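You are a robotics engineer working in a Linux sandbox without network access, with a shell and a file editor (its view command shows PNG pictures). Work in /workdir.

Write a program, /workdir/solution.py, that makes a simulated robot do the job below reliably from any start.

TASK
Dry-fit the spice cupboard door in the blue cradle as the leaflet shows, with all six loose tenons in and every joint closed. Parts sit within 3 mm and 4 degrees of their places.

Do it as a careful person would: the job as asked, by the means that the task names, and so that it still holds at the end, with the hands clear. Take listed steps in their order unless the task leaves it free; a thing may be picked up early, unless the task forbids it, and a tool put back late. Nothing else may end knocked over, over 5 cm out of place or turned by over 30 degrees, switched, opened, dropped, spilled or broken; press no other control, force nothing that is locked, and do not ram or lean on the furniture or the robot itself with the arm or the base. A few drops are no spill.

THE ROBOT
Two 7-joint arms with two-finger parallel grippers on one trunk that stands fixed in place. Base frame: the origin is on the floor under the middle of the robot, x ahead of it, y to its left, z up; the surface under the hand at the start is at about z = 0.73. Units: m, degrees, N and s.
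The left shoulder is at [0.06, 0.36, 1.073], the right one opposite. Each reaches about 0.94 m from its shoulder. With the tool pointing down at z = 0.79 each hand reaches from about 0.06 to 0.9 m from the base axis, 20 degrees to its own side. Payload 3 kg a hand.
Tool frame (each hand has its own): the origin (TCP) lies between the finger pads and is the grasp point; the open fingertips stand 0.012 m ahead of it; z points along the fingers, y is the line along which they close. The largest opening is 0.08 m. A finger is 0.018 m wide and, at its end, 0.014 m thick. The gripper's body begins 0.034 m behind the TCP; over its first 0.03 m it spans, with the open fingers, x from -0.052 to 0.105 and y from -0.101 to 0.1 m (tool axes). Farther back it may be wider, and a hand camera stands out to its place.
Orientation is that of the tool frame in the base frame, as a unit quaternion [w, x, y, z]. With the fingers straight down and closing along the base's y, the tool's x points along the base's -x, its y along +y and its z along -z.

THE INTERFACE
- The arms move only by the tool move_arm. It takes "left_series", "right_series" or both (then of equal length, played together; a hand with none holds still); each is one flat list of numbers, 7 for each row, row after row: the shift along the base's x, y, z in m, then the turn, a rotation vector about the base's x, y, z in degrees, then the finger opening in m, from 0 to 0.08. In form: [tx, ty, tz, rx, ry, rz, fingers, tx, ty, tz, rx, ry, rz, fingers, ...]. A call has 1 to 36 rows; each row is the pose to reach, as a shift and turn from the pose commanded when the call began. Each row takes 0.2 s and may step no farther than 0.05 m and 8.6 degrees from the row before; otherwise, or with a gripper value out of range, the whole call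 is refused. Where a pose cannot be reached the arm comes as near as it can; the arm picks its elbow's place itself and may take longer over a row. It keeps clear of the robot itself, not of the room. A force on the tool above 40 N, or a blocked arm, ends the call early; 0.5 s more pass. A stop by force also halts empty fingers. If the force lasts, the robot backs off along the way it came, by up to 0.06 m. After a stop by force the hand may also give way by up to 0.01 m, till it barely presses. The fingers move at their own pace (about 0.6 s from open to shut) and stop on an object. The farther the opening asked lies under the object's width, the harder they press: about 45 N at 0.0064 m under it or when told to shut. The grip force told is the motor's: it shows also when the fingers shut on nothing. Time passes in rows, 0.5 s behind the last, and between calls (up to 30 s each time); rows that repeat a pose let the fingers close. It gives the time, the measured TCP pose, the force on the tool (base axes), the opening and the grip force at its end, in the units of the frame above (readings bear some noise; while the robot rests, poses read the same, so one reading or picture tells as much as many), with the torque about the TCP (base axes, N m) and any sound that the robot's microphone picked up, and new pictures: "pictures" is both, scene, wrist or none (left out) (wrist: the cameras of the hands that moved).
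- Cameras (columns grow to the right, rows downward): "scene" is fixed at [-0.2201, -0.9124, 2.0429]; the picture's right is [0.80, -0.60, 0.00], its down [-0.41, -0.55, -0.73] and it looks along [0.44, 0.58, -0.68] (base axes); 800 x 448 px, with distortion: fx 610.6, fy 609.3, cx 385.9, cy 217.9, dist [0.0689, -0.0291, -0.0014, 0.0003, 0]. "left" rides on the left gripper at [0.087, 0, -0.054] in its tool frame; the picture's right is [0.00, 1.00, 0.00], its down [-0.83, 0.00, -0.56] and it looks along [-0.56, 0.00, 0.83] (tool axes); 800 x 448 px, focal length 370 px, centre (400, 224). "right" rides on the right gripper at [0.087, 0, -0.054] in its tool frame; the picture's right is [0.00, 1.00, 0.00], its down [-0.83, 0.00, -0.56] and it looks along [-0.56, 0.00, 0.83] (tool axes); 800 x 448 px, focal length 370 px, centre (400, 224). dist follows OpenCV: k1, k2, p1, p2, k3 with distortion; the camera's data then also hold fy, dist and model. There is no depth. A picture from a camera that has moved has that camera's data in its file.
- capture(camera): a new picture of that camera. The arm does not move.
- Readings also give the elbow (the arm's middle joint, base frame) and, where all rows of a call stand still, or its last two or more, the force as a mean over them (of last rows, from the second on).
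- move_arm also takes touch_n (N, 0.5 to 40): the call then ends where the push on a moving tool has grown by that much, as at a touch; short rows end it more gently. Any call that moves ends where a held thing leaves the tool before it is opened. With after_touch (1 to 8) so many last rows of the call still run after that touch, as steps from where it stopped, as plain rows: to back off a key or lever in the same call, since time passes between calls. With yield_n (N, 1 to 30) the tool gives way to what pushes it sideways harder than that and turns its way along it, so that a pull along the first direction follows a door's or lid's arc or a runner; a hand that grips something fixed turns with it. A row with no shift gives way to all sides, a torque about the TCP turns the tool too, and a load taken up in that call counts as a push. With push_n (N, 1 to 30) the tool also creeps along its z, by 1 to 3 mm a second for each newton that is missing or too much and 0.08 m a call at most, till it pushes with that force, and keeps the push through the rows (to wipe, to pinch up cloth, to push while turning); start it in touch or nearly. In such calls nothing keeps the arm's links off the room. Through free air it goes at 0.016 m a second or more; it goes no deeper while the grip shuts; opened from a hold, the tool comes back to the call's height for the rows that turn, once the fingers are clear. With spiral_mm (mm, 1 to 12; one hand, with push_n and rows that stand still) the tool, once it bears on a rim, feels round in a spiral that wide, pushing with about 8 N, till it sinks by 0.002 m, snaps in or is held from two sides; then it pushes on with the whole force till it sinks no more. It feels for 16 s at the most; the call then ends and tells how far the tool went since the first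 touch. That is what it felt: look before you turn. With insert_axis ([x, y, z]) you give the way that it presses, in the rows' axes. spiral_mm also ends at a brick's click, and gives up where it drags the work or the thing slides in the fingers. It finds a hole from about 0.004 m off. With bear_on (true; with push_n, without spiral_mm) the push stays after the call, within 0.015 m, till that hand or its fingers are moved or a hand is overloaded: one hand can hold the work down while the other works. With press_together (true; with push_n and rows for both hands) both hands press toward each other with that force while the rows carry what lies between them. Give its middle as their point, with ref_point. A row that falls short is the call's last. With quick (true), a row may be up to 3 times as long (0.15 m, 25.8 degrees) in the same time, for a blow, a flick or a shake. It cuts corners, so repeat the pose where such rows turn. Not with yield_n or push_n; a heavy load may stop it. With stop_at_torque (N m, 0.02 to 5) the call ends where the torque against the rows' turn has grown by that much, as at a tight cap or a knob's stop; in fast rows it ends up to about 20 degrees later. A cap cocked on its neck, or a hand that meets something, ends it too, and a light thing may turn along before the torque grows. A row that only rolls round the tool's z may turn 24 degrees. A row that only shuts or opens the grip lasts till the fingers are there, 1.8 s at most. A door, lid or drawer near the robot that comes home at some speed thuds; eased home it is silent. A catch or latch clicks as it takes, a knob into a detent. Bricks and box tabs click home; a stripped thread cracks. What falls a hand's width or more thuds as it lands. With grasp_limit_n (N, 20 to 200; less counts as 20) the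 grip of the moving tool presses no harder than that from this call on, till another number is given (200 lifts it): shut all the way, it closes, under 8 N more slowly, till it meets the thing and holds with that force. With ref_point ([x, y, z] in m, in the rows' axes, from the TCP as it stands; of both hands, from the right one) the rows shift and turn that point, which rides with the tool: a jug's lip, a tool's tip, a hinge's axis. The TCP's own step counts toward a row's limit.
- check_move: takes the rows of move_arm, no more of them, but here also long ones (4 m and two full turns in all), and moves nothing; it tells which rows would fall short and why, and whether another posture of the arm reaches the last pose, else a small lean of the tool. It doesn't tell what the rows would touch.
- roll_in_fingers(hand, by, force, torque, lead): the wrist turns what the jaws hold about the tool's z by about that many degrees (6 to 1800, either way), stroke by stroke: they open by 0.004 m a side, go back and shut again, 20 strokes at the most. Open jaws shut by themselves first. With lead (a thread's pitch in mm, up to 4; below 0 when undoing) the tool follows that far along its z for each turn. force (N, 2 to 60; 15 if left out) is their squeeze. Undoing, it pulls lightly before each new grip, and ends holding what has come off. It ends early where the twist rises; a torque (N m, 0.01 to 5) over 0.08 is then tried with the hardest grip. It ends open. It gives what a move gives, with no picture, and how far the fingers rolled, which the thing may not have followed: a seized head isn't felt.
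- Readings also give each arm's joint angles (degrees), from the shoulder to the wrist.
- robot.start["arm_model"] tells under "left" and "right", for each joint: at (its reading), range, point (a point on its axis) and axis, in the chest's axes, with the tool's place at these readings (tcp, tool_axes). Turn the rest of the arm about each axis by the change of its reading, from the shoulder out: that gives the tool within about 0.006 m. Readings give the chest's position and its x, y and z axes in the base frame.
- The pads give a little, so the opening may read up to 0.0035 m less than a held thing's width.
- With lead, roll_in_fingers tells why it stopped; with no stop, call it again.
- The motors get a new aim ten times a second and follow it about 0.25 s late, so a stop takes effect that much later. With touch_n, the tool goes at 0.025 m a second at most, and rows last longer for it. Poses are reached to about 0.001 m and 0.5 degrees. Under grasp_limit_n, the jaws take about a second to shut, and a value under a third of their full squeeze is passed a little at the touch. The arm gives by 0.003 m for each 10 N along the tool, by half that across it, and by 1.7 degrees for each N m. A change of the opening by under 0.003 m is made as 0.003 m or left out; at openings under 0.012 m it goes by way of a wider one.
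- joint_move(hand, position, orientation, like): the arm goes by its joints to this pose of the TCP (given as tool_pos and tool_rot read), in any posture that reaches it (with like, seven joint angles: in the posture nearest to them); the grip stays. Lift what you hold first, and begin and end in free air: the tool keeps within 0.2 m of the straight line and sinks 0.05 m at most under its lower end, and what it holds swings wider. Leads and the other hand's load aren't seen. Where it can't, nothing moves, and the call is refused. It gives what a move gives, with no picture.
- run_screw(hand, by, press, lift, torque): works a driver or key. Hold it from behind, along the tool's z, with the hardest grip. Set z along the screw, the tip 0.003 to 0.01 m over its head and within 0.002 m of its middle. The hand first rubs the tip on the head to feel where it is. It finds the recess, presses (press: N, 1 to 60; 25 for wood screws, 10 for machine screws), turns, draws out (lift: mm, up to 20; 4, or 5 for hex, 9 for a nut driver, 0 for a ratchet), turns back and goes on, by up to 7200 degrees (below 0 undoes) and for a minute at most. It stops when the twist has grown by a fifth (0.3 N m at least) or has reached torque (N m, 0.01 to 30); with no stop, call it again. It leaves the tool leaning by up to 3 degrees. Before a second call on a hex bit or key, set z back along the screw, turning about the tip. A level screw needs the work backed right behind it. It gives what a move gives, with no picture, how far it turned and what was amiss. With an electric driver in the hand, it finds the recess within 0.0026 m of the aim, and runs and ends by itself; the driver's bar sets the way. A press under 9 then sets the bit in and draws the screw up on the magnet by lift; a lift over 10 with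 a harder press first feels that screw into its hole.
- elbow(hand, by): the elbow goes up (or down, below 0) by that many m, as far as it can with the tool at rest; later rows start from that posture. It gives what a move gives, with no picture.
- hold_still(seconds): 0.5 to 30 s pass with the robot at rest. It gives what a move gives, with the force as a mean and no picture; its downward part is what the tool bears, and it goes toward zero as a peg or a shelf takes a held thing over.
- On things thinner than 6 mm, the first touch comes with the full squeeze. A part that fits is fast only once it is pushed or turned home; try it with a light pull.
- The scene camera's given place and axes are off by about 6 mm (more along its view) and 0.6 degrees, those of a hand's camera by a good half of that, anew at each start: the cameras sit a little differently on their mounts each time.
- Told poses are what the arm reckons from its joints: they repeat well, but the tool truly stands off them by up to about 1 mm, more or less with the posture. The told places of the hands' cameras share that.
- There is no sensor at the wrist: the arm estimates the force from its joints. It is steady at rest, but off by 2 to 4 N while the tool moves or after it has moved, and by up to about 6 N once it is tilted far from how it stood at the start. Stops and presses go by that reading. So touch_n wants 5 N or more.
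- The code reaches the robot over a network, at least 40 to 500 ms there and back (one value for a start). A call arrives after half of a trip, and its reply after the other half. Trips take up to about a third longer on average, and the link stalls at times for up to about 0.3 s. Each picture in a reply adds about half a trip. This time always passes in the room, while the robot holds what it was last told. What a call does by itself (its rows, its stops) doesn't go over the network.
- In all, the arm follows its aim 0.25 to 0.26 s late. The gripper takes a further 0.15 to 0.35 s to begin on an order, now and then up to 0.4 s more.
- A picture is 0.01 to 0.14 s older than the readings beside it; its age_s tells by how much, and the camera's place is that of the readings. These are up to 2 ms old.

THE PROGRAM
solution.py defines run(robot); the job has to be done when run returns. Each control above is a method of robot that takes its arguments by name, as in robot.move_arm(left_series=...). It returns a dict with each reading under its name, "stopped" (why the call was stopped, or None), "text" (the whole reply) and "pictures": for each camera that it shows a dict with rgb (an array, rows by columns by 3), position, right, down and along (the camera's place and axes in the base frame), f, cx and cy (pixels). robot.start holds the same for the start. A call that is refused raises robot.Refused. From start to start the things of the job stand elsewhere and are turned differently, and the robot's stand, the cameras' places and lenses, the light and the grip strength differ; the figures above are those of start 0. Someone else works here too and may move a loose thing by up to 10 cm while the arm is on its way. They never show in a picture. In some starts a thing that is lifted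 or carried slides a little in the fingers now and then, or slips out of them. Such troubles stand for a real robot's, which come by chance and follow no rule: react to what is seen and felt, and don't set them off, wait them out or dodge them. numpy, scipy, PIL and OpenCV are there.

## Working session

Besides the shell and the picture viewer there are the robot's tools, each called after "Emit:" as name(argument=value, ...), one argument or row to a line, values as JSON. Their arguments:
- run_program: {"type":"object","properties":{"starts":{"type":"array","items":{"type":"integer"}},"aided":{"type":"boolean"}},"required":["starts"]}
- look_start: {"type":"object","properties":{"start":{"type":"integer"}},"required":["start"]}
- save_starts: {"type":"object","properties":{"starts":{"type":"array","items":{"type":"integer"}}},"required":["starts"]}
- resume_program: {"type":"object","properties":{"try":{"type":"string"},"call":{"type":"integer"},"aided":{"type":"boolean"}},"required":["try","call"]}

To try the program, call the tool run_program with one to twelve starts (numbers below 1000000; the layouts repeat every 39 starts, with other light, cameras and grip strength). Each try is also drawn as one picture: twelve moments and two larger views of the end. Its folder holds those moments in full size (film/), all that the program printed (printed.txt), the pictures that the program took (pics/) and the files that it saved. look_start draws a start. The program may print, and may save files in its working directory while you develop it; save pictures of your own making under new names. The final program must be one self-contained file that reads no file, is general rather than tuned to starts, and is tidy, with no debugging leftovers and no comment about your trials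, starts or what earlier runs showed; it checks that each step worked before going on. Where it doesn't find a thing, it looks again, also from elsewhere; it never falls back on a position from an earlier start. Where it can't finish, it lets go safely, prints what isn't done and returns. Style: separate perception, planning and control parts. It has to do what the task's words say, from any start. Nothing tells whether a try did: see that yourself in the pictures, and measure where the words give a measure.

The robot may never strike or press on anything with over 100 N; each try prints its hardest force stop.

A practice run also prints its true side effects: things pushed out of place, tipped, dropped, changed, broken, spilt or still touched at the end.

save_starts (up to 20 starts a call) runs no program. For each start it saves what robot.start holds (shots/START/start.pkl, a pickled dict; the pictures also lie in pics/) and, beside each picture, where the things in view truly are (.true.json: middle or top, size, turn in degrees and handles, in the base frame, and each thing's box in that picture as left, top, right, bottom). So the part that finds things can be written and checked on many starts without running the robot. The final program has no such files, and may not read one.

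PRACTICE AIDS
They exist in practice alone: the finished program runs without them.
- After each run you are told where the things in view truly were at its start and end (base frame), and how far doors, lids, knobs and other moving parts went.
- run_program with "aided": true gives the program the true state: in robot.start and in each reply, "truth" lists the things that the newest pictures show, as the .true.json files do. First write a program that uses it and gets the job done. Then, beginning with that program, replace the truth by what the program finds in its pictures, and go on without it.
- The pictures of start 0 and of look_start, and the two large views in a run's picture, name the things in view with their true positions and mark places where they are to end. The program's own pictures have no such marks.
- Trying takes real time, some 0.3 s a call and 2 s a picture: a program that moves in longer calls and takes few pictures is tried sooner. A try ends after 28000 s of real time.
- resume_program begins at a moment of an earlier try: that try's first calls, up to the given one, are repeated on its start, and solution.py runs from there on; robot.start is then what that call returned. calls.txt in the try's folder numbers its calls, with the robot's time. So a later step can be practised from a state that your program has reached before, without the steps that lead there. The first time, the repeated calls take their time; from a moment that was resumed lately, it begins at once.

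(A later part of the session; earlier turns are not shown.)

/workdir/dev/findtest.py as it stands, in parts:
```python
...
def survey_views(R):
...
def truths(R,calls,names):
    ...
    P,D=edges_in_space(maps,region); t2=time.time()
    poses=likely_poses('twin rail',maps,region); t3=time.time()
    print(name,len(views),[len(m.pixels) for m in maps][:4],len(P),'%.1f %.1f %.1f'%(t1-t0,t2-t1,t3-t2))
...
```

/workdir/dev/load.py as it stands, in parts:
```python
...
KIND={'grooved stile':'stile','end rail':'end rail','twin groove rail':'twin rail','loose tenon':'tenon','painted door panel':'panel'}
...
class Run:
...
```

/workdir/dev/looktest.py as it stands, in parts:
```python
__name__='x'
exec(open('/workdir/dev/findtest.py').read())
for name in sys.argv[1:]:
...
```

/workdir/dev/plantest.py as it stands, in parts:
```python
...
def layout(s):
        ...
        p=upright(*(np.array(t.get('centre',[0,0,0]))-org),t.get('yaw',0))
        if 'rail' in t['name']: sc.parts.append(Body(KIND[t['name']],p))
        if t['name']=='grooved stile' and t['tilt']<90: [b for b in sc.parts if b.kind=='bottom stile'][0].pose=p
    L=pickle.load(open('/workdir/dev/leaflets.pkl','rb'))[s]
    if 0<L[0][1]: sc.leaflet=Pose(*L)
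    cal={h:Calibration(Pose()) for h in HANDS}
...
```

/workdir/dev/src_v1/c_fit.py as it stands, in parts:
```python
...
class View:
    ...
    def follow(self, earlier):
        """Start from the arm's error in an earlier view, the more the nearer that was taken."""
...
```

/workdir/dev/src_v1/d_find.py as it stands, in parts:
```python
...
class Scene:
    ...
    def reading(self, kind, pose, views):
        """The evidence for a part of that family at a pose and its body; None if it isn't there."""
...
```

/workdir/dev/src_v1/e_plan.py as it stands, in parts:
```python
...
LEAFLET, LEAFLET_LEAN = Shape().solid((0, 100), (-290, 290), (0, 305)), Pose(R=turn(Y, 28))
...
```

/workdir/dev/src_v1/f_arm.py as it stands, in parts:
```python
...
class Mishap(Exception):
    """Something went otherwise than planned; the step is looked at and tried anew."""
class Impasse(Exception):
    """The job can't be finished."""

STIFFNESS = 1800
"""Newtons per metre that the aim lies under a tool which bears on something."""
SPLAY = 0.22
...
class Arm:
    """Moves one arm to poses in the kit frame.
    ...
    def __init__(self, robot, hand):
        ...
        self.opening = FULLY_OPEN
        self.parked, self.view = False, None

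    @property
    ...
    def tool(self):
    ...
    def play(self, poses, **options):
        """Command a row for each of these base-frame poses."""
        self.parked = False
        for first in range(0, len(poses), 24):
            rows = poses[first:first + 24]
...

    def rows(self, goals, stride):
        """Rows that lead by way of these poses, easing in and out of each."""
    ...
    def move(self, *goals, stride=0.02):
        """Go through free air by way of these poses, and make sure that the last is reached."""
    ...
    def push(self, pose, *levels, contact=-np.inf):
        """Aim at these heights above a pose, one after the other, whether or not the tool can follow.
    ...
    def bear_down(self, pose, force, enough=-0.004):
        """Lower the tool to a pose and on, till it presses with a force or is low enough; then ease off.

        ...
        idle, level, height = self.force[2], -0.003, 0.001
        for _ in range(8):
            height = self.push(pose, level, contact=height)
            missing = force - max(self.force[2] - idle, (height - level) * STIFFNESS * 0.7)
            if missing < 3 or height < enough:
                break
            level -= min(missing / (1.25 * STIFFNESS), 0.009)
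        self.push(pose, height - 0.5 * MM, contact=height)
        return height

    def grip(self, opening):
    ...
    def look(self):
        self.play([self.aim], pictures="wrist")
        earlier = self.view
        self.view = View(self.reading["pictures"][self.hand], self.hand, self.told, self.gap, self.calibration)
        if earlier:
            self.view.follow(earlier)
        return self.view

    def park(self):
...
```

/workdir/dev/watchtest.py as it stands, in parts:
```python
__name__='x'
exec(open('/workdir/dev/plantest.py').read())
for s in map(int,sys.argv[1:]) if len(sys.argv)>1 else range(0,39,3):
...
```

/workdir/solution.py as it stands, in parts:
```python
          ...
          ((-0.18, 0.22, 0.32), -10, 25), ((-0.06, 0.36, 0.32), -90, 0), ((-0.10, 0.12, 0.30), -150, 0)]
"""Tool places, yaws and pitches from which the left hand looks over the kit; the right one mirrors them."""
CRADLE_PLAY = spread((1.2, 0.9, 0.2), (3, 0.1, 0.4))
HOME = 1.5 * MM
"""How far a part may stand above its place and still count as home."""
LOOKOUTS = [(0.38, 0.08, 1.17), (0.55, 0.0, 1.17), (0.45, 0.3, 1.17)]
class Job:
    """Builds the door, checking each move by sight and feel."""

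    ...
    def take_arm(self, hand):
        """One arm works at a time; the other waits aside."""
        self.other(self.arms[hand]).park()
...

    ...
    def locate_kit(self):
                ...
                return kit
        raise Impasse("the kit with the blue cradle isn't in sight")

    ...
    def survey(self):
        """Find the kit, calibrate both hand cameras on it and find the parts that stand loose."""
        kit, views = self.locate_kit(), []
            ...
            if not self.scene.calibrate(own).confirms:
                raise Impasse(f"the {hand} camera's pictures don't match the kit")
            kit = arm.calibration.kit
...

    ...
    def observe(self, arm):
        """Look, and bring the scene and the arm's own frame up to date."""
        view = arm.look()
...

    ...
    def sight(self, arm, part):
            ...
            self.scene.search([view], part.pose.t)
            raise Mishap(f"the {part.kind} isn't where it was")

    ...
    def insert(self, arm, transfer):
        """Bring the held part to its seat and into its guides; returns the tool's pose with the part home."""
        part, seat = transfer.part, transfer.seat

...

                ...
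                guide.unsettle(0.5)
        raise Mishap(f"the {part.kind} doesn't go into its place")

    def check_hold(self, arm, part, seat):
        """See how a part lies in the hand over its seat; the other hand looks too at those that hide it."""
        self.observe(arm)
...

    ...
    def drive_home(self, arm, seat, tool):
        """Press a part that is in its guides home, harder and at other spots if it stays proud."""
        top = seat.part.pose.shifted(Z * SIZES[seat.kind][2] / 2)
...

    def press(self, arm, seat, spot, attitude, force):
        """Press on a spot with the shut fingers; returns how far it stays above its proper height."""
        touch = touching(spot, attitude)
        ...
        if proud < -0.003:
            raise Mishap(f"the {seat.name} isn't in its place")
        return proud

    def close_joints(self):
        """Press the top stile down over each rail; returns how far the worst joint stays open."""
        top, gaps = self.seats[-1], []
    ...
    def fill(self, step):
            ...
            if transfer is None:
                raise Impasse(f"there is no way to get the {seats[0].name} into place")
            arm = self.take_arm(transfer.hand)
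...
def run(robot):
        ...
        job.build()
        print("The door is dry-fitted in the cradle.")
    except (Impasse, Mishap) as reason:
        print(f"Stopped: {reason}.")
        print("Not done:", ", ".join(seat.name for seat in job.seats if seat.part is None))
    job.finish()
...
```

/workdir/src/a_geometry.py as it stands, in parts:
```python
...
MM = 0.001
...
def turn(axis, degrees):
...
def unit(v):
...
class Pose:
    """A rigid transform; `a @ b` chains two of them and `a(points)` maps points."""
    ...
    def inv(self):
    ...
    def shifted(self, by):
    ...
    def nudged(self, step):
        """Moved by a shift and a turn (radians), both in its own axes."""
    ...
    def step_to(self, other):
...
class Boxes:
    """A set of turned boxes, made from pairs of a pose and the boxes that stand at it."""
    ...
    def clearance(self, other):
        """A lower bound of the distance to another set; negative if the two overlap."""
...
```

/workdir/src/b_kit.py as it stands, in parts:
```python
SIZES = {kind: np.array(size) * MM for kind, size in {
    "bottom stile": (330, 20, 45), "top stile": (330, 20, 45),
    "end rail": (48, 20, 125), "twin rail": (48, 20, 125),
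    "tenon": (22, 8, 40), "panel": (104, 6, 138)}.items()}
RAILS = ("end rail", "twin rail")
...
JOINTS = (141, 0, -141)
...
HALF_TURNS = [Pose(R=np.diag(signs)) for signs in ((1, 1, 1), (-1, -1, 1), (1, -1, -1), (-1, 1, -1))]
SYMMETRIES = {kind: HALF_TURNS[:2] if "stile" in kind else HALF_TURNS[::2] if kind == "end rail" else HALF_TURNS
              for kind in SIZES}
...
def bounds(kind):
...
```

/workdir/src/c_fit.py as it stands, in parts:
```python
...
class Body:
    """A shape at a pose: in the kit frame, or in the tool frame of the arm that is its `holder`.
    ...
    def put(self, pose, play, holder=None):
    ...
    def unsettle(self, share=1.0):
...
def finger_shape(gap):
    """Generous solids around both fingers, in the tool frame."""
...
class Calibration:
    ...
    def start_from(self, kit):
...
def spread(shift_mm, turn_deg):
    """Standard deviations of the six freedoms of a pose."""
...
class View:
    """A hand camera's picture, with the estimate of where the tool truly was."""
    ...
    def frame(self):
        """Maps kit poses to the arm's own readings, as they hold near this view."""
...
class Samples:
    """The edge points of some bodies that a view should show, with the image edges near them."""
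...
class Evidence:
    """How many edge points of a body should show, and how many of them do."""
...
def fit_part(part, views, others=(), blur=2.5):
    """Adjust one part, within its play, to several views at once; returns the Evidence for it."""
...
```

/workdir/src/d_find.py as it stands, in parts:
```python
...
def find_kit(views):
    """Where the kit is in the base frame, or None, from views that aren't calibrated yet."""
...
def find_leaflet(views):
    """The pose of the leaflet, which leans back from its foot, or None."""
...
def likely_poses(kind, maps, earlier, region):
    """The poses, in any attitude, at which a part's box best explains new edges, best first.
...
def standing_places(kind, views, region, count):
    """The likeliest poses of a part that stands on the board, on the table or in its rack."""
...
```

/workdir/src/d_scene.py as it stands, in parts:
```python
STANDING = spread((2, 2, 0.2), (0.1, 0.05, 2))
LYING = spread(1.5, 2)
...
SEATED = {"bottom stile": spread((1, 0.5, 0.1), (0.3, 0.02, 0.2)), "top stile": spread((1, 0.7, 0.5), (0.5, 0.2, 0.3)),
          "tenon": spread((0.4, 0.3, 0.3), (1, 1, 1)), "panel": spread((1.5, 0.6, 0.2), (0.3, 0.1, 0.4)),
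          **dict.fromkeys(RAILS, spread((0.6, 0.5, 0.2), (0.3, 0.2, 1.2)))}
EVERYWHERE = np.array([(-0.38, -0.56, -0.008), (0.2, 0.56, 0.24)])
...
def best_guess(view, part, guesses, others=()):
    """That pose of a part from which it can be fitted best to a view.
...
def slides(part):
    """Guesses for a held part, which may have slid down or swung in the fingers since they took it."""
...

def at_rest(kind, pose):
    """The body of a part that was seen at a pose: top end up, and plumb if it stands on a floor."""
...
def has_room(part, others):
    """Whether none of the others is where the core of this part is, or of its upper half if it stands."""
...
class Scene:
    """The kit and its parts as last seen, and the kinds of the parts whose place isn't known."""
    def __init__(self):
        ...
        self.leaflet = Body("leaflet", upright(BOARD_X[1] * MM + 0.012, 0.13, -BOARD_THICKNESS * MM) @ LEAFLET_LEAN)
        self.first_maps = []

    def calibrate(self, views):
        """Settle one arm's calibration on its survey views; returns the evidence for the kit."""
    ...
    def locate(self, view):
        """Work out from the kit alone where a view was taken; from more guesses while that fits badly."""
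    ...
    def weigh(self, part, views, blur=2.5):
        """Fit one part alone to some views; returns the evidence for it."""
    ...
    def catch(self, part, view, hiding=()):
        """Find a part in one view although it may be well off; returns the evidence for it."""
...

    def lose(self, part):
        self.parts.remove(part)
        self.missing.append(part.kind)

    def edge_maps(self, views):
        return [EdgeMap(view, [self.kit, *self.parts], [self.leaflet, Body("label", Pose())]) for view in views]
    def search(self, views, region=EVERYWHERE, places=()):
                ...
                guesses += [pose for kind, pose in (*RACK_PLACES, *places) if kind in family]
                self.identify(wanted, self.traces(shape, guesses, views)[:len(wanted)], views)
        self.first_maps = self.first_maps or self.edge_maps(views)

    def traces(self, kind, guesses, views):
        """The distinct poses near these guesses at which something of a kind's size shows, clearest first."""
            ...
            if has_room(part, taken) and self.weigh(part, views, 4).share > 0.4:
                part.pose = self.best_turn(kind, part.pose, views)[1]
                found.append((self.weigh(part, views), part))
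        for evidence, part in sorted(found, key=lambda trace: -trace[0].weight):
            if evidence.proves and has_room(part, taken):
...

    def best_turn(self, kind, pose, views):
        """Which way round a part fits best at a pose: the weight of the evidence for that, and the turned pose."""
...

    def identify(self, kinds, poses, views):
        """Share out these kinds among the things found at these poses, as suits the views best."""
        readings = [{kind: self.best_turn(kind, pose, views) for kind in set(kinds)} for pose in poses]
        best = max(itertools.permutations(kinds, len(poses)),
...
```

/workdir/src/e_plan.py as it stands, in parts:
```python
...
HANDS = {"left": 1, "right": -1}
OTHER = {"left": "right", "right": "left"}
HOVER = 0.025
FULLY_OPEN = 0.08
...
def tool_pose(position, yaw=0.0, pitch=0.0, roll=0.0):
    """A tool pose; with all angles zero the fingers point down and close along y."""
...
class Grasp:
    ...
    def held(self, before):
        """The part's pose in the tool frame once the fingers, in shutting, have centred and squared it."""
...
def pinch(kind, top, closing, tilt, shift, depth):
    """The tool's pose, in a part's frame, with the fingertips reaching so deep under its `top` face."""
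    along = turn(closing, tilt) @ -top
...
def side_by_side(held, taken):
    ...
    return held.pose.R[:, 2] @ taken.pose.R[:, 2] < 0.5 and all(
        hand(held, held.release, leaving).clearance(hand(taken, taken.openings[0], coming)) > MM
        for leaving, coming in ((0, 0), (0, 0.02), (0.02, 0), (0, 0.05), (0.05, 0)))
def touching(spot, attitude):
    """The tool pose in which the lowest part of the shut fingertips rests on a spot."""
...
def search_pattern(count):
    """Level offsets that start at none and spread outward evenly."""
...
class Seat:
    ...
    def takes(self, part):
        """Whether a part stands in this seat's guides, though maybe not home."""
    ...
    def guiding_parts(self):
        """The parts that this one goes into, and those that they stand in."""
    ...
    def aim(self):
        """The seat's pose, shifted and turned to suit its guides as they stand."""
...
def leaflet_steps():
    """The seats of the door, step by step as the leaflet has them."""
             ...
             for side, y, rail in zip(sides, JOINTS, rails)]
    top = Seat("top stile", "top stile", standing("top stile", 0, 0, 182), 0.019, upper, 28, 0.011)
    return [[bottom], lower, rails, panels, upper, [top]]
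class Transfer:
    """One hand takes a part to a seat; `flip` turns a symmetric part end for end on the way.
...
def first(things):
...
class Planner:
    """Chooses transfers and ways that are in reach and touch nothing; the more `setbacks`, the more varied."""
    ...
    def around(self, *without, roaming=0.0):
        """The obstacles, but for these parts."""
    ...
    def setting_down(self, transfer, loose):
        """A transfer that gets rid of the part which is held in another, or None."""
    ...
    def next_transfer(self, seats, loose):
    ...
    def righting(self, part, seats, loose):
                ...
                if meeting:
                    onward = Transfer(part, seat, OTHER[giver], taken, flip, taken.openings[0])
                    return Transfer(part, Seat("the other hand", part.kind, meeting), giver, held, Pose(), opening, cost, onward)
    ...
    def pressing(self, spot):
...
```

```bash
cd /workdir; python3 - <<'E'
p='src/e_plan.py'; s=open(p).read()
s=s.replace("hand(taken, taken.openings[0], coming)","hand(taken, taken.openings[1], coming)").replace("taken, flip, taken.openings[0])","taken, flip, taken.openings[1])")
open(p,'w').write(s)
p='src/f_arm.py'; s=open(p).read()
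s=s.replace('''STIFFNESS = 1800
"""Newtons per metre that the aim lies under a tool which bears on something."""''','''SOFTEST, STIFFEST = 1260, 3300
"""Newtons per metre that the aim lies under a tool which bears on something; it depends on the arm's posture."""''')
s=s.replace('''        for _ in range(8):
            height = self.push(pose, level, contact=height)
            missing = force - max(self.force[2] - idle, (height - level) * STIFFNESS * 0.7)
            if missing < 3 or height < enough:
                break
            level -= min(missing / (1.25 * STIFFNESS), 0.009)
''','''        for _ in range(10):
            height = self.push(pose, level, contact=height)
            missing = force - max(self.force[2] - idle, (height - level) * SOFTEST)
            if missing < 3 or height < enough:
                break
            level -= missing / STIFFEST
''')
s=s.replace('''        earlier = self.view
        self.view = View(self.reading["pictures"][self.hand], self.hand, self.told, self.gap, self.calibration)
        if earlier:
            self.view.follow(earlier)
        return self.view
''','''        return View(self.reading["pictures"][self.hand], self.hand, self.told, self.gap, self.calibration)
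''')
s=s.replace("        self.parked, self.view = False, None\n","        self.parked = False\n")
open(p,'w').write(s)
p='src/d_scene.py'; s=open(p).read()
s=s.replace("        self.first_maps = []\n","        self.first_maps, self.last_seen = [], None\n")
s=s.replace('''        self.missing.append(part.kind)
''','''        self.missing.append(part.kind)
        self.last_seen, part.holder = part.place.t, None
''')
open(p,'w').write(s)
E
cat > src/g_job.py <<'E'


SURVEY = [((-0.24, 0.08, 0.38), 0, 0), ((-0.05, 0.20, 0.32), 0, -10), ((-0.08, 0.10, 0.30), 75, 0),
          ((-0.18, 0.22, 0.32), -10, 25), ((-0.06, 0.36, 0.32), -90, 0), ((-0.10, 0.12, 0.30), -150, 0)]
"""Tool places, yaws and pitches from which the left hand looks over the kit; the right one mirrors them."""
LOOKOUTS = [(0.38, 0.08, 1.17), (0.55, 0.0, 1.17), (0.45, 0.3, 1.17)]
"""Tool places, in the base frame, from which the left hand looks for the kit."""
QUARTERS = [(-0.15, 0.3), (-0.15, 0), (-0.15, -0.3), (0.06, -0.3), (0.06, 0), (0.06, 0.3)]
"""Spots around which the board is searched."""
CRADLE_PLAY = spread((1.2, 0.9, 0.2), (3, 0.1, 0.4))
HOME = 1.5 * MM
"""How far a part may stand above its place and still count as home."""
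PATIENCE = 14
"""How many moves may go by without a seat being filled."""


class Job:
    """Builds the door, checking each move by sight and feel."""

    def __init__(self, robot):
        self.arms = {hand: Arm(robot, hand) for hand in HANDS}
        self.scene = Scene()
        self.planner = Planner(self.scene, {hand: arm.reach for hand, arm in self.arms.items()},
                               {hand: arm.calibration for hand, arm in self.arms.items()})
        self.steps = leaflet_steps()
        self.seats = [seat for step in self.steps for seat in step]
        self.transfer = None

    @property
    def loose(self):
        return [part for part in self.scene.parts if all(seat.part is not part for seat in self.seats)]

    @property
    def open_seats(self):
        """The empty seats of the first step that isn't done."""
        return first([seat for seat in step if not seat.part] for step in self.steps)

    def take_arm(self, hand):
        """One arm works at a time; the other waits aside."""
        self.arms[OTHER[hand]].park()
        return self.arms[hand]

    def travel(self, arm, goal, load=None):
        arm.frame = arm.calibration.kit
        way = self.planner.way(arm.hand, arm.tool, goal, max(arm.opening, arm.gap), load)
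        arm.move(*way, stride=0.035 if load else 0.048)

    # ---- looking ----

    def locate_kit(self):
        arm, views = self.take_arm("left"), []
        for place in LOOKOUTS:
            arm.move(arm.tool.shifted(Z * max(0.33 - arm.tool.t[2], 0)), arm.frame.inv @ tool_pose(place), stride=0.048)
            views.append(arm.look())
            kit = find_kit(views)
            if kit is not None:
                return kit
        raise Impasse("the kit with the blue cradle isn't in sight")

    def tour(self, hand, poses):
        """Pictures from those of the poses that a hand reaches."""
        views = []
        for pose, strain in zip(poses, self.planner.strain(hand, poses)):
            if strain < np.inf:
                arm = self.take_arm(hand)
                arm.opening = FULLY_OPEN
                self.travel(arm, pose)
                views.append(arm.look())
        return views

    def survey(self):
        """Find the kit, calibrate both hand cameras on it and find the parts that stand loose."""
        kit, views = self.locate_kit(), []
        for hand, side in HANDS.items():
            calibration = self.arms[hand].calibration
            calibration.start_from(kit)
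            own = self.tour(hand, [tool_pose((x, side * y, z), side * yaw, pitch) for (x, y, z), yaw, pitch in SURVEY])
            if not self.scene.calibrate(own).confirms:
                raise Impasse(f"the {hand} camera's pictures don't match the kit")
            kit = calibration.kit
            views += own
        self.scene.leaflet.pose = find_leaflet(views) or self.scene.leaflet.pose
        for part in [part for part in self.scene.parts if "stile" in part.kind]:
            if self.scene.weigh(part, views).share < 0.75:
                self.scene.lose(part)
        self.scene.search(views)
        self.search()

    def search(self, near=None):
        """Look for the missing parts, if there are any: around a spot first, then all over the board."""
        for spot in QUARTERS if near is None else [near[:2], *sorted(QUARTERS, key=lambda q: np.hypot(*q - near[:2]))]:
            if self.scene.missing:
                self.search_around(np.r_[spot, 0.02])

    def search_around(self, spot):
        """Look at a spot from all sides; find the missing parts there, and those that have been knocked."""
        tours, views = {hand: self.planner.viewpoints(hand, spot) for hand in HANDS}, []
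        for hand in sorted(HANDS, key=lambda hand: 2.5 * self.arms[hand].parked - len(tours[hand])):
            if len(views) < 4:
                views += self.tour(hand, tours[hand])
        for view in views:
            self.scene.locate(view)
        region = np.clip(spot + np.array([(-0.22, -0.22, -1), (0.22, 0.22, 1)]), *EVERYWHERE)
        seats = [(seat.kind, seat.pose.shifted(Z * rise)) for seat in self.seats if not seat.part for rise in (0, 0.008, 0.016)]
        self.scene.search(views, region, seats)
        knocked = [part for part in self.loose if self.scene.has_gone(part, views)]
        for part in knocked:
            self.scene.lose(part)
        if knocked:
            self.scene.search(views, region, seats)

    def observe(self, arm):
        """Look, and bring the scene and the arm's own frame up to date."""
        view = arm.look()
        evidence = self.scene.observe(view)
        arm.frame = view.frame
        bottom = self.seats[0]
        if bottom.part:
            bottom.part.pose = bottom.pose.nudged(np.clip(bottom.pose.step_to(bottom.part.pose), -CRADLE_PLAY, CRADLE_PLAY))
        return view, evidence

    # ---- taking ----

    def sight(self, arm, part):
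        """Make sure that a part about to be taken is where, and what, it is thought to be."""
        part.unsettle()
        view, evidence = self.observe(arm)
        evidence = evidence[part] if evidence[part].share > 0.85 else self.scene.catch(part, view)
        if evidence.points >= 12 and not evidence.confirms:
            raise Mishap(f"the {part.kind} isn't where it was")
        if part.kind in RAILS and self.scene.is_mistaken(part, view):
            for rail in [rail for rail in self.loose if rail.kind in RAILS and rail is not part]:
                self.scene.lose(rail)
            raise Mishap("a rail's grooves aren't as they seemed from afar")

    def close_on(self, arm, grasp):
        arm.grip(0)
        if not -0.004 < arm.gap - grasp.width < 0.0015:
            raise Mishap(f"the fingers didn't close on the {grasp.kind}")

    def pick(self, arm, transfer):
        part, grasp = transfer.part, transfer.grasp
        closing = part.pose.R @ grasp.pose.R[:, 1]
        out = unit(Z - closing[2] * closing)

        def above(height):
            return (part.pose @ grasp.approach).shifted(out * height)

        arm.opening = transfer.opening
        self.travel(arm, above(0.045))
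        self.sight(arm, part)
        arm.move(above(0.035), above(0))
        if part.play is STANDING:
            self.sight(arm, part)
            arm.move(above(0))
        self.close_on(arm, grasp)
        out = part.pose.R[:, 2] if part.pose.lean < 15 else Z
        part.put(grasp.held(arm.tool.inv @ part.pose), grasp.play * (2 if part.play is LYING else 1), arm)
        arm.move(arm.tool.shifted(out * 0.035), stride=0.012)

    def hand_over(self, giver, transfer):
        """Pass the held part to the other hand, which takes it by its top; returns that arm."""
        part, taker, grasp = transfer.part, self.arms[transfer.onward.hand], transfer.onward.grasp

        def before(distance):
            return part.place @ grasp.pose @ Pose(-Z * distance)

        self.travel(giver, transfer.seat.pose @ transfer.grasp.pose, part)
        part.put(self.scene.caught_slide(part, giver.look()), LYING, giver)
        taker.opening = transfer.onward.opening
        self.travel(taker, before(0.12))
        fingers = Body("fingertips", Pose(), holder=giver)
        fingers.shape = finger_shape(giver.gap)
        for distance in (0.06, 0.03):
            taker.move(before(distance))
            view = taker.look()
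            taker.frame = view.frame
            if not self.scene.catch(part, view, [fingers]).confirms:
                raise Mishap(f"the {taker.hand} hand doesn't make out the {part.kind}")
        taker.move(before(0.025), before(0), stride=0.01)
        self.close_on(taker, grasp)
        part.put(grasp.held(taker.tool.inv @ part.place), grasp.play * 2, taker)
        self.transfer = transfer.onward
        giver.grip(transfer.grasp.release)
        giver.move(giver.tool @ Pose(-Z * 0.1))
        return self.take_arm(taker.hand)

    # ---- placing ----

    def check_hold(self, arm, part, seat):
        """See how a part lies in the hand over its seat; the other hand looks too at those that hide it."""
        self.observe(arm)
        if part.kind in ("panel", "top stile") and seat.guides:
            watcher = self.arms[OTHER[arm.hand]]
            if watcher.parked:
                self.travel(watcher, self.planner.watching(watcher.hand, seat.pose.t * (1, 1, 0) + Z * 0.22, arm.tool))
            self.observe(watcher)

    def lower(self, arm, seat, home):
        """Feel whether the held part goes into its guides, and if so push it in; tells whether it went."""
        clear, under = seat.depth + 0.004, seat.depth - seat.probe
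        if seat.depth and arm.push(home, clear, clear, under) > under + 0.004:
            return False
        if seat.depth > 0.05:
            arm.play(arm.rows([home.shifted(Z * 0.014)], 0.015))
        if seat.kind == "tenon" and seat.guides:
            height = arm.push(home, 0.002)
            arm.push(home, height - MM)
        else:
            height = arm.bear_down(home, min(seat.force, 15), enough=MM)
        return height < under or not seat.depth

    def insert(self, arm, transfer):
        """Bring the held part to its seat and into its guides; returns the tool's pose with the part home."""
        part, seat = transfer.part, transfer.seat

        def home(lift=0.0):
            return (seat.aim() @ transfer.flip @ part.pose.inv).shifted(Z * lift)

        self.travel(arm, home(seat.depth + HOVER), part)
        self.check_hold(arm, part, seat)
        arm.move(home(seat.depth + 0.015), home(seat.depth + 0.005), stride=0.012)
        for attempt, offset in enumerate(search_pattern(10)):
            self.check_hold(arm, part, seat)
            pose = home().shifted(offset)
            if self.lower(arm, seat, pose):
                return pose
            arm.push(pose, seat.depth + 0.007)
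            part.play = transfer.grasp.play * min(2 + attempt / 2, 3)
            for guide in seat.guiding_parts():
                guide.unsettle(0.5)
        raise Mishap(f"the {part.kind} doesn't go into its place")

    def place(self, arm, transfer):
        part, seat = transfer.part, transfer.seat
        home = self.insert(arm, transfer)
        arm.grip(transfer.grasp.release)
        part.put(seat.aim(), SEATED[part.kind] if seat.depth else STANDING if seat.pose.lean < 1 else LYING)
        if seat in self.seats:
            self.drive_home(arm, seat, part, home)
        arm.opening = max(0.04, arm.opening) if seat.depth else arm.opening
        arm.move(home.shifted(Z * 0.055))
        for guide in seat.guiding_parts():
            guide.unsettle(0.5)
        self.confirm(arm, seat, part)

    def drive_home(self, arm, seat, part, tool):
        """Press a part that is in its guides home, harder and at other spots if it stays proud."""
        top = seat.aim().shifted(Z * SIZES[seat.kind][2] / 2)
        middle = top.inv(tool.t)[0]
        for along, force in ((0, seat.force), (1, seat.force + 4), (-1, seat.force + 4)):
            if self.press(arm, seat, top((middle + along * 0.006, 0, 0)), tool.R, force) < HOME:
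                return
        seat.failed_pressings += 1
        raise Mishap(f"the {seat.name} doesn't go home")

    def press(self, arm, seat, spot, attitude, force):
        """Press on a spot with the shut fingers; returns how far it stays above its proper height."""
        touch = touching(spot, attitude)
        arm.move(touch.shifted(Z * 0.018))
        if arm.opening:
            arm.grip(0)
        proud = arm.bear_down(touch, force)
        arm.move(touch.shifted(Z * 0.018))
        if proud < -0.003:
            raise Mishap(f"the {seat.name} isn't in its place")
        return proud

    def confirm(self, arm, seat, part):
        """Look at a part that has been put down, and count it as seated if it is so."""
        _, evidence = self.observe(arm)
        if evidence[part].denies:
            raise Mishap(f"the {part.kind} isn't where it was put")
        if seat in self.seats:
            seat.part = part

    def hover_to_press(self, spot):
        """Bring a hand over a spot in the open; returns its arm and the tool's pose for pressing."""
        hand, attitude = self.planner.pressing(spot)
        arm, touch = self.take_arm(hand), touching(spot, attitude)
        arm.opening = 0.04
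        self.travel(arm, touch.shifted(Z * 0.045))
        self.observe(arm)
        return arm, touch

    def press_in(self, seat, part):
        """Press home a part that is found in its guides."""
        self.transfer = Transfer(part, seat, None, None, None, None)
        arm, touch = self.hover_to_press(seat.aim().t + Z * SIZES[seat.kind] / 2)
        self.drive_home(arm, seat, part, touch)
        part.put(seat.aim(), SEATED[part.kind])
        arm.opening = 0.04
        arm.move(touch.shifted(Z * 0.055))
        self.confirm(arm, seat, part)

    def close_joints(self):
        """Press the top stile down over each rail; returns how far the worst joint stays open."""
        top, gaps = self.seats[-1], []
        for joint in (JOINTS[0], JOINTS[2], JOINTS[1]):
            spot = top.part.pose.t * (1, 0, 0) + (0, joint * MM, top.pose.t[2] + SIZES[top.kind][2] / 2)
            arm, touch = self.hover_to_press(spot)
            gaps.append(self.press(arm, top, spot, touch.R, 30))
        return max(gaps)

    # ---- the job ----

    def advance(self):
        """Do one move toward the next step of the leaflet."""
        seats = self.open_seats
        self.transfer = self.planner.next_transfer(seats, self.loose)
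        if self.transfer is None:
            missing = len(self.scene.missing)
            self.search()
            if len(self.scene.missing) == missing:
                raise Impasse(f"there is no way to get the {seats[0].name} into place")
            return
        arm = self.take_arm(self.transfer.hand)
        self.pick(arm, self.transfer)
        if self.transfer.onward:
            arm = self.hand_over(arm, self.transfer)
        self.place(arm, self.transfer)

    def free_hands(self):
        """After a mishap: get the hands clear, and set down what one of them still holds."""
        part, grasp = self.transfer.part, self.transfer.grasp
        holder = part.holder if part.holder and part.holder.gap > grasp.width - 0.004 else None
        if not holder and part in self.scene.parts:
            self.scene.lose(part)
        for arm in self.arms.values():
            if arm is not holder and not arm.parked:
                arm.grip(max(arm.opening, min(arm.gap + 0.012, FULLY_OPEN)))
                arm.move(arm.tool @ Pose(-Z * 0.06))
        if holder:
            aside = self.planner.setting_down(self.transfer, self.loose)
            if aside is None:
                raise Impasse(f"there is no place to set the {part.kind} down")
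            self.transfer = aside
            self.place(self.take_arm(holder.hand), aside)

    def recover(self):
        """After a mishap: free the hands, find the part again, and press it home if it stands in its seat."""
        if self.transfer:
            seat = self.transfer.seat
            self.free_hands()
            self.search(self.scene.last_seen)
            part = first(part for part in self.loose if seat in self.seats and seat.takes(part))
            if part and (seat.failed_pressings % 2 or not seat.failed_pressings or part.kind == "tenon"):
                self.press_in(seat, part)

    def assemble(self):
        upset, moves = False, 0
        while self.open_seats:
            if moves == PATIENCE:
                raise Impasse(f"the {self.open_seats[0].name} keeps going wrong")
            seats, moves = self.open_seats, moves + 1
            try:
                self.recover() if upset else self.advance()
                upset = False
            except Mishap as mishap:
                print(f"Trying anew: {mishap}.")
                upset = True
                self.planner.setbacks += 1
            if self.open_seats != seats:
                moves = self.planner.setbacks = 0

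    def inspect(self):
        """Close the joints and look the door over; returns what is amiss."""
        faults = [] if any(self.close_joints() < HOME for _ in range(3)) else ["a joint stays open"]
        seen = {seat: Evidence() for seat in self.seats}
        for view in self.tour("left", [tool_pose((-0.09, y, 0.27), 0, -20) for y in (0.1, -0.05)]):
            evidence = self.scene.observe(view)
            seen = {seat: seen[seat] + evidence[seat.part] for seat in self.seats}
        return faults + [f"the {seat.name} isn't seen in its place" for seat in self.seats
                         if seat.kind != "tenon" and (seen[seat].denies or not seat.takes(seat.part))]

    def let_go(self):
        """Set down what is held, or failing that lower it to the board, and take the hands away."""
        for attempt in (self.free_hands, *(arm.park for arm in self.arms.values())):
            try:
                if attempt != self.free_hands or any(part.holder for part in self.scene.parts):
                    attempt()
            except (Impasse, Mishap) as reason:
                print(f"While letting go: {reason}.")


def run(robot):
    job = Job(robot)
    try:
        job.survey()
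        job.assemble()
        faults = job.inspect()
    except (Impasse, Mishap, robot.Refused) as reason:
        faults = [str(reason)] + [f"the {seat.name} isn't fitted" for seat in job.seats if not seat.part]
    job.let_go()
    print("Not done: " + "; ".join(faults) + "." if faults else "The door is dry-fitted in the cradle.")
E
python3 - <<'E'
p='/workdir/src/d_scene.py'; s=open(p).read()
s=s.replace('''    def lose(self, part):''','''    def caught_slide(self, part, view):
        """The pose of a part in the hand whose view this is."""
        part.pose = best_guess(view, part, slides(part))
        fit_part(part, [view])
        return part.pose

    def has_gone(self, part, views):
        return fit_part(Body(part.kind, part.pose, LYING), views, self.around(part), 4).denies

    def is_mistaken(self, rail, view):
        """Whether a view shows a rail's grooves to be otherwise than thought."""
        others = self.around(rail)
        return witness(rail, [view], others) < max(best_turn(kind, rail.pose, [view], others)[0] for kind in RAILS) - 3

    def lose(self, part):''')
a=s.index('    def best_turn(self'); b=s.index('    def identify(self')
s=s[:a]+s[b:]
s=s.replace("self.best_turn(kind, part.pose, views)","best_turn(kind, part.pose, views, self.around(part))").replace("self.best_turn(kind, pose, views)","best_turn(kind, pose, views, self.around(None))")
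s=s.replace('''def at_rest(kind''','''def witness(part, views, others):
    """The weight of the evidence for a part just as it stands, its fine details included."""
    sets = [Samples(view, [part], others) for view in views]
    return sum(samples.evidence()[part].weight for samples in sets if samples.search(3, crowded_too=True))


def best_turn(kind, pose, views, others):
    """Which way round a part fits best at a pose: the weight of the evidence for that, and the turned pose."""
    poses = [pose @ half_turn for half_turn in HALF_TURNS[:1 if SYMMETRIES[kind] is HALF_TURNS else 4]]
    return max(((witness(Body(kind, turned), views, others), turned) for turned in poses), key=lambda option: option[0])


def at_rest(kind''')
open(p,'w').write(s)
p='/workdir/dev/plantest.py'; s=open(p).read()
s=s.replace("sc.leaflet=Pose(*L)","sc.leaflet.pose=Pose(*L)@LEAFLET_LEAN").replace("Body(KIND[t['name']],p)","Body(KIND[t['name']],p,STANDING)")
open(p,'w').write(s)
E
export OMP_NUM_THREADS=1 OPENBLAS_NUM_THREADS=1; (python3 dev/plantest.py $(seq 0 38) > /tmp/o1 2>&1 & python3 dev/surveytest.py 013_start101 013_start105 013_start106 014_start108 013_start103 > /tmp/o2 2>&1; wait); grep -c . /tmp/o1; grep -E "FAIL|LOOP|Error|\[.*\[" /tmp/o1 | cut -c1-200; tail -5 /tmp/o1 | cut -c1-200; cat /tmp/o2 | cut -c1-220
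```

```text
39
1 [0.73 0.06] L+10@20 | [L-10 twi>(-80,360)] L L-10 R+20 | L L R+10 | R-30@-25 R-10 | L-10 R-10 R | L | 0s
4 [0.73 0.11] L | L L L-10 | L Le+10 L | [R-20 pan>(0,-70)] L R-20 | L L-10 R | L | 0s
5 [ 0.79 -0.04] R-10 | [L-10 twi>(-120,390)] L-30 R-10 R | L-10 Le+20 Re-10 | R-30@-25 R-10 | [R ten>(-200,-60)] L-10 R-10 R | R-10 | 0s
7 [0.73 0.06] L | [L twi>(-220,210)] L+10 L-10 R+20 | L L Le+20 | R-30@-25 R-10 | L-10 R-10 R | L | 0s
17 [0.73 0.16] L | L L L | L L L | [R-20@-25 pan>(0,-70)] L R-20@-25 | L L L-10 | L | 0s
18 [0.73 0.01] L-10 | [L-10n end>(-140,390)] L-10 R-10 R+20 | L-20 L [L end>(-200,180)] R | R-20@-25 R-10 | L-10 R-10 R | R-10 | 0s
23 [0.73 0.11] L | L L L-10 | L L L-10 | [R-20 pan>(0,-70)] L R-20 | L L-10 R | L | 0s
24 [ 0.64 -0.04] L | [L twi>(-40,360)] R-10 R+10 R+10 | L L R | R R | R-10 R-20 R-20 | L | 0s
25 [0.73 0.01] L-10 | [Le-10 twi>(-40,360)] L R-10 R+20 | L+10 L-10 Le-20 | R-20@-25 R-10 | L-10 R-10 R | R-10 | 0s
27 [ 0.73 -0.04] R | L-10 R R+10 | L+10 [L end>(-220,60)] L-10 R | R-10 R | R-20 R R | R | 0s
29 [0.73 0.11] L | L+30 L L-10 | L-10 L-10 L | [R-20 pan>(0,-70)] L R-20 | L L-10 R | L | 0s
31 [0.73 0.11] L | [L+10 twi>(-40,360)] L L L-10 | L L L-10 | [R-20 pan>(0,-70)] L R-20 | L L-10 R | L | 0s
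34 [ 0.79 -0.04] R-10 | [L end>(-220,270)] L-30 R-10 R | L-10 Le+20 R-10 | R-30@-25 R-10 | [R ten>(-200,-60)] L-10 R-10 R | R-10 | 0s
38 [0.73 0.11] L | L L L-10 | L L-10 L | [R-20 pan>(0,-70)] L R-20 | L L-10 R | L | 0s
34 [ 0.79 -0.04] R-10 | [L end>(-220,270)] L-30 R-10 R | L-10 Le+20 R-10 | R-30@-25 R-10 | [R ten>(-200,-60)] L-10 R-10 R | R-10 | 0s
35 [0.68 0.11] L | L L L | L L L | R-20@-25 R-10 | L L R | L | 0s
36 [0.58 0.11] R | L-20 L L | L L L | L R | L L L | L | 0s
37 [0.68 0.11] L | L L L | L L L | R-20@-25 R-10 | L L R | L | 0s
38 [0.73 0.11] L | L L L-10 | L L-10 L | [R-20 pan>(0,-70)] L R-20 | L L-10 R | L | 0s
101 47s bott d0.8 2713/0.97 |end  d0.9 748/0.95 [-18, -110, 0]|end  d0.8 848/0.89 [-27, -114, 0]|twin d1.1 474/0.97 [-8, 0, -40] []
105 25s twin d1.0 623/0.96 [-9, -102, 0]|end  d1.2 665/0.92 [-8, -93, 0]|end  d1.0 477/0.95 [-91, 0, -84] []
106 46s bott d1.0 2255/0.99 |twin d1.1 620/0.96 [0, -90, -2]|end  d0.8 771/0.96 [-110, 0, -137]|end  d1.0 424/0.95 [-92, -93, 0] []
108 20s end  d1.3 852/0.91 [-15, 0, -116]|twin d0.9 632/0.93 [0, -50, -10] ['end rail']
103 19s end  d1.0 702/0.97 [-42, 0, -101]|end  d1.0 478/0.93 [-6, -66, 0]|twin d0.9 416/0.86 [0, -35, 0] []
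```

```bash
cd /workdir; cat > /tmp/s.py <<'E'
__name__='x'
exec(open('/workdir/dev/findtest.py').read())
R=Run('014_start108'); sc=Scene(); views=survey_views(R)
for v in views: sc.locate(v)
print([((np.array(t['centre'])-R.origin)*1000,t['yaw']) for t in truths(R,[v.call for v in views],['rail'])])
g=standing_places('twin rail',views,EVERYWHERE,5); g2=likely_poses('twin rail',sc.edge_maps(views),[],EVERYWHERE)[:6]
for p in g+g2:
    b=Body('twin rail',p,LYING); r=has_room(b,sc.parts); e=sc.weigh(b,views,4); print(p.t*1000,round(p.yaw),round(p.lean),r,e.points,'%.2f'%e.share,has_room(b,sc.parts))
E
python3 /tmp/s.py
```

```text
[(array([-189.,  356.,   62.]), 111.0), (array([-64., 358.,  62.]), -168.0), (array([123.,  60.,  62.]), 161.0)]
[-189.   356.    62.5] 110 0 True 800 0.66 True
[124.   60.   62.5] 162 0 True 844 0.90 True
[-64.  358.   62.5] 14 0 True 623 0.94 True
[-185.   344.    62.5] 110 0 True 810 0.36 True
[  67.  -265.    62.5] 91 0 True 123 0.31 True
[-64.28 358.4   62.71] 12 0 True 623 0.94 True
[-189.33  356.55   62.01] 111 0 True 800 0.66 True
```

```bash
cd /workdir; python3 - <<'E'
p='src/d_scene.py'; s=open(p).read()
s=s.replace("self.traces(shape, guesses, views)","self.traces(family, guesses, views)")
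a=s.index('    def traces(self'); b=s.index('        for evidence, part in sorted(found')
s=s[:a]+'''    def traces(self, family, guesses, views):
        """The distinct poses near these guesses at which a part of some family shows, clearest first."""
        found, taken = [], list(self.parts)
        for rough in (Body(family[0], pose, LYING) for pose in guesses):
            if has_room(rough, taken) and self.weigh(rough, views, 4).share > 0.35:
                readings = {kind: best_turn(kind, rough.pose, views, self.around(None)) for kind in family}
                kind = max(family, key=lambda kind: readings[kind][0])
                part = Body(kind, readings[kind][1], LYING)
                found.append((self.weigh(part, views), part))
'''+s[b:]
open(p,'w').write(s)
E
cat > dev/falltest.py <<'E'
__name__='x'
exec(open('/workdir/dev/plantest.py').read())
kind=sys.argv[1]; N=int(sys.argv[2]); rng=np.random.default_rng(1); res=[]
for i in range(N):
    s=int(rng.integers(39)); org,sc,pl=layout(s); loose=list(sc.parts); steps=leaflet_steps()
    upto={'tenon':[1,4][i%2],'rail':2,'stile':[0,5][i%2],'panel':3}[kind]
    for step in steps[:upto]:
        for seat in step:
            p=[p for p in loose if p.kind==seat.kind][0]; loose.remove(p); seat.part=p; p.put(seat.pose,SEATED[p.kind])
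    seats=steps[upto]; part=[p for p in loose if p.kind==seats[0].kind][0]; a,b=part.pose.t,seats[int(rng.integers(len(seats)))].pose.t
    face=int(rng.random()<0.7) if 'stile' not in kind else 1
    att=turn(X,90*rng.choice([-1,1])) if face else turn(Y,90*rng.choice([-1,1]))
    for k in range(300):
        c=a+(b-a)*rng.random()*0.8+rng.normal(size=3)*0.04; R=turn(Z,rng.random()*360 if 'stile' not in kind else 0)@(att if 'stile' not in kind else turn(Z,90+rng.normal()*8)@att)
        around=pl.around(part); h=np.abs(R[2])@SIZES[part.kind]/2
        for z in (0,18,19,28,32,12):
            pose=Pose((c[0],c[1],z*MM+h+1e-4),R)
            if Boxes((pose,bounds(part.kind))).clearance(around)>0 and Boxes((pose.shifted(-Z*MM),bounds(part.kind)*(0.3+0.7*np.abs(R[2])))).clearance(around)<0 or (z==18 and 'stile' in kind and Boxes((pose,bounds(part.kind))).clearance(around)>0 and -0.21<c[0]<-0.1): break
        else: continue
        if -0.245<c[0]<0.12: break
    part.put(pose,LYING); t0=time.time()
    t=pl.righting(part,seats,loose); how='R'
    if t is None: t=pl.lay_open(part,seats,loose); how='L'
    if t is None: how='-'
    res.append(how)
    if how!='R' or i<6:
        print(s,org[:2],'face',face,(pose.t*1000).round(),how,'%.1fs'%(time.time()-t0),end=' ')
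        if how=='R':
            A,B=t.seat.pose@t.grasp.pose,t.seat.pose@t.onward.grasp.pose
            print(t.hand,'%.1f'%t.cost,'lean %d'%(180-(pose@t.grasp.pose).lean),(t.grasp.pose.t*1000).round(),'meet',(t.seat.pose.t*1000).round(),A.R[:,2],B.R[:,2],t.onward.seat.name,end='')
        print(flush=True)
print(kind,''.join(res))
E
export OMP_NUM_THREADS=1 OPENBLAS_NUM_THREADS=1; (python3 dev/falltest.py tenon 40 > /tmp/o1 2>&1 & (python3 dev/falltest.py rail 24; python3 dev/falltest.py stile 16) > /tmp/o2 2>&1; wait); cat /tmp/o1 /tmp/o2 | cut -c1-190
```

```text
18 [0.73 0.01] face 0 [-86. -67.  11.] - 1.9s 
5 [ 0.79 -0.04] face 1 [  11. -247.   32.] L 1.8s 
30 [0.68 0.16] face 1 [-180. -227.   23.] R 0.7s right 1.3 lean 20 [ 0. 12.  0.] meet [-150. -160.  170.] [ 0.2   0.82 -0.54] [ 0.2  -0.82 -0.54] lower left tenon
20 [0.53 0.16] face 0 [-44. -67.  23.] - 1.8s 
18 [0.73 0.01] face 0 [-65.  -8.  11.] L 5.5s 
33 [0.73 0.06] face 0 [ -92. -265.   11.] - 1.7s 
21 [0.58 0.11] face 1 [-163. -184.    4.] L 3.8s 
8 [0.64 0.01] face 1 [ -88. -200.    4.] - 1.4s 
24 [ 0.64 -0.04] face 0 [ -73. -187.   11.] - 1.7s 
27 [ 0.73 -0.04] face 1 [-104. -195.    4.] - 1.0s 
19 [0.64 0.01] face 0 [-50. -86.  23.] - 1.8s 
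30 [0.68 0.16] face 1 [-136. -221.   23.] L 4.5s 
5 [ 0.79 -0.04] face 1 [-155. -114.   22.] L 12.6s 
5 [ 0.79 -0.04] face 1 [-193. -188.    4.] - 1.0s 
19 [0.64 0.01] face 1 [-73. -49.   4.] - 1.3s 
1 [0.73 0.06] face 1 [-153. -164.    4.] L 12.5s 
9 [0.68 0.06] face 1 [-177. -195.    4.] L 9.8s 
32 [0.53 0.16] face 1 [ -41. -147.   16.] - 1.5s 
11 [ 0.73 -0.04] face 1 [-49. -77.  16.] L 5.5s 
19 [0.64 0.01] face 0 [ -40. -154.   23.] - 2.1s 
1 [0.73 0.06] face 1 [ -72. -130.    4.] - 1.5s 
26 [0.68 0.16] face 1 [-77.  17.   4.] - 1.6s 
17 [0.73 0.16] face 0 [ -54. -233.   11.] - 1.7s 
36 [0.58 0.11] face 1 [ 40. -55.  16.] - 1.5s 
tenon -LR-L-RRL-R---RLLR-RRRRR-LL-RL----RRRRR-
18 [0.73 0.01] face 0 [-89. -40.  24.] - 1.1s 
5 [ 0.79 -0.04] face 0 [-236.  307.   24.] R 0.3s left 0.0 lean 0 [10.  0.  0.] meet [-150.   40.  240.] [ 0.   -0.71 -0.71] [ 0.    0.71 -0.71] right rail
24 [ 0.64 -0.04] face 1 [ 68. 248.  10.] R 0.5s left 0.5 lean 0 [  0.   3. -16.] meet [-150.   40.  330.] [ 0.   -0.71 -0.71] [ 0.    0.71 -0.71] left rail
25 [0.73 0.01] face 0 [-236.  149.   24.] R 0.3s left 0.0 lean 0 [-10.   0.   0.] meet [-150.  -10.  170.] [ 0.   -0.71 -0.71] [ 0.    0.71 -0.71] right rail
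19 [0.64 0.01] face 1 [-116.  252.   42.] - 0.7s 
33 [0.73 0.06] face 1 [ 58. 145.  22.] - 0.7s 
30 [0.68 0.16] face 0 [-92. 274.  56.] - 0.5s 
14 [0.68 0.06] face 1 [-55. -23.  22.] - 1.0s 
rail -RRR---RRRRR-RRRRRRRRRRR
18 [0.73 0.01] face 1 [-181.  -31.   28.] - 0.8s 
2 [0.73 0.06] face 1 [-133.   -4.   28.] R 0.3s right 2.4 lean 20 [-50.  -6.  -0.] meet [-150.  -60.  330.] [ 0.    0.73 -0.69] [ 0.   -0.73 -0.69] top stile
2 [0.73 0.06] face 1 [-157.  -28.   28.] - 0.8s 
6 [0.68 0.06] face 1 [-107.  -29.   28.] R 0.5s left 2.4 lean 20 [-50.   6.   0.] meet [-150.  -60.  330.] [-0.24 -0.73 -0.64] [-0.24  0.73 -0.64] top stile
8 [0.64 0.01] face 1 [-57.  -2.  22.] - 0.8s 
37 [0.68 0.11] face 1 [-134.  -36.   28.] R 0.4s right 2.4 lean 20 [50. -6.  0.] meet [-150. -110.  240.] [ 0.    0.73 -0.69] [ 0.   -0.73 -0.69] top stile
0 [0.68 0.06] face 1 [-103.  -12.   28.] - 0.8s 
1 [0.73 0.06] face 1 [-172.   36.   28.] - 0.8s 
16 [0.73 0.06] face 1 [-103.   -6.   28.] - 0.8s 
stile -R-R-RR-RR-RR-RR
```

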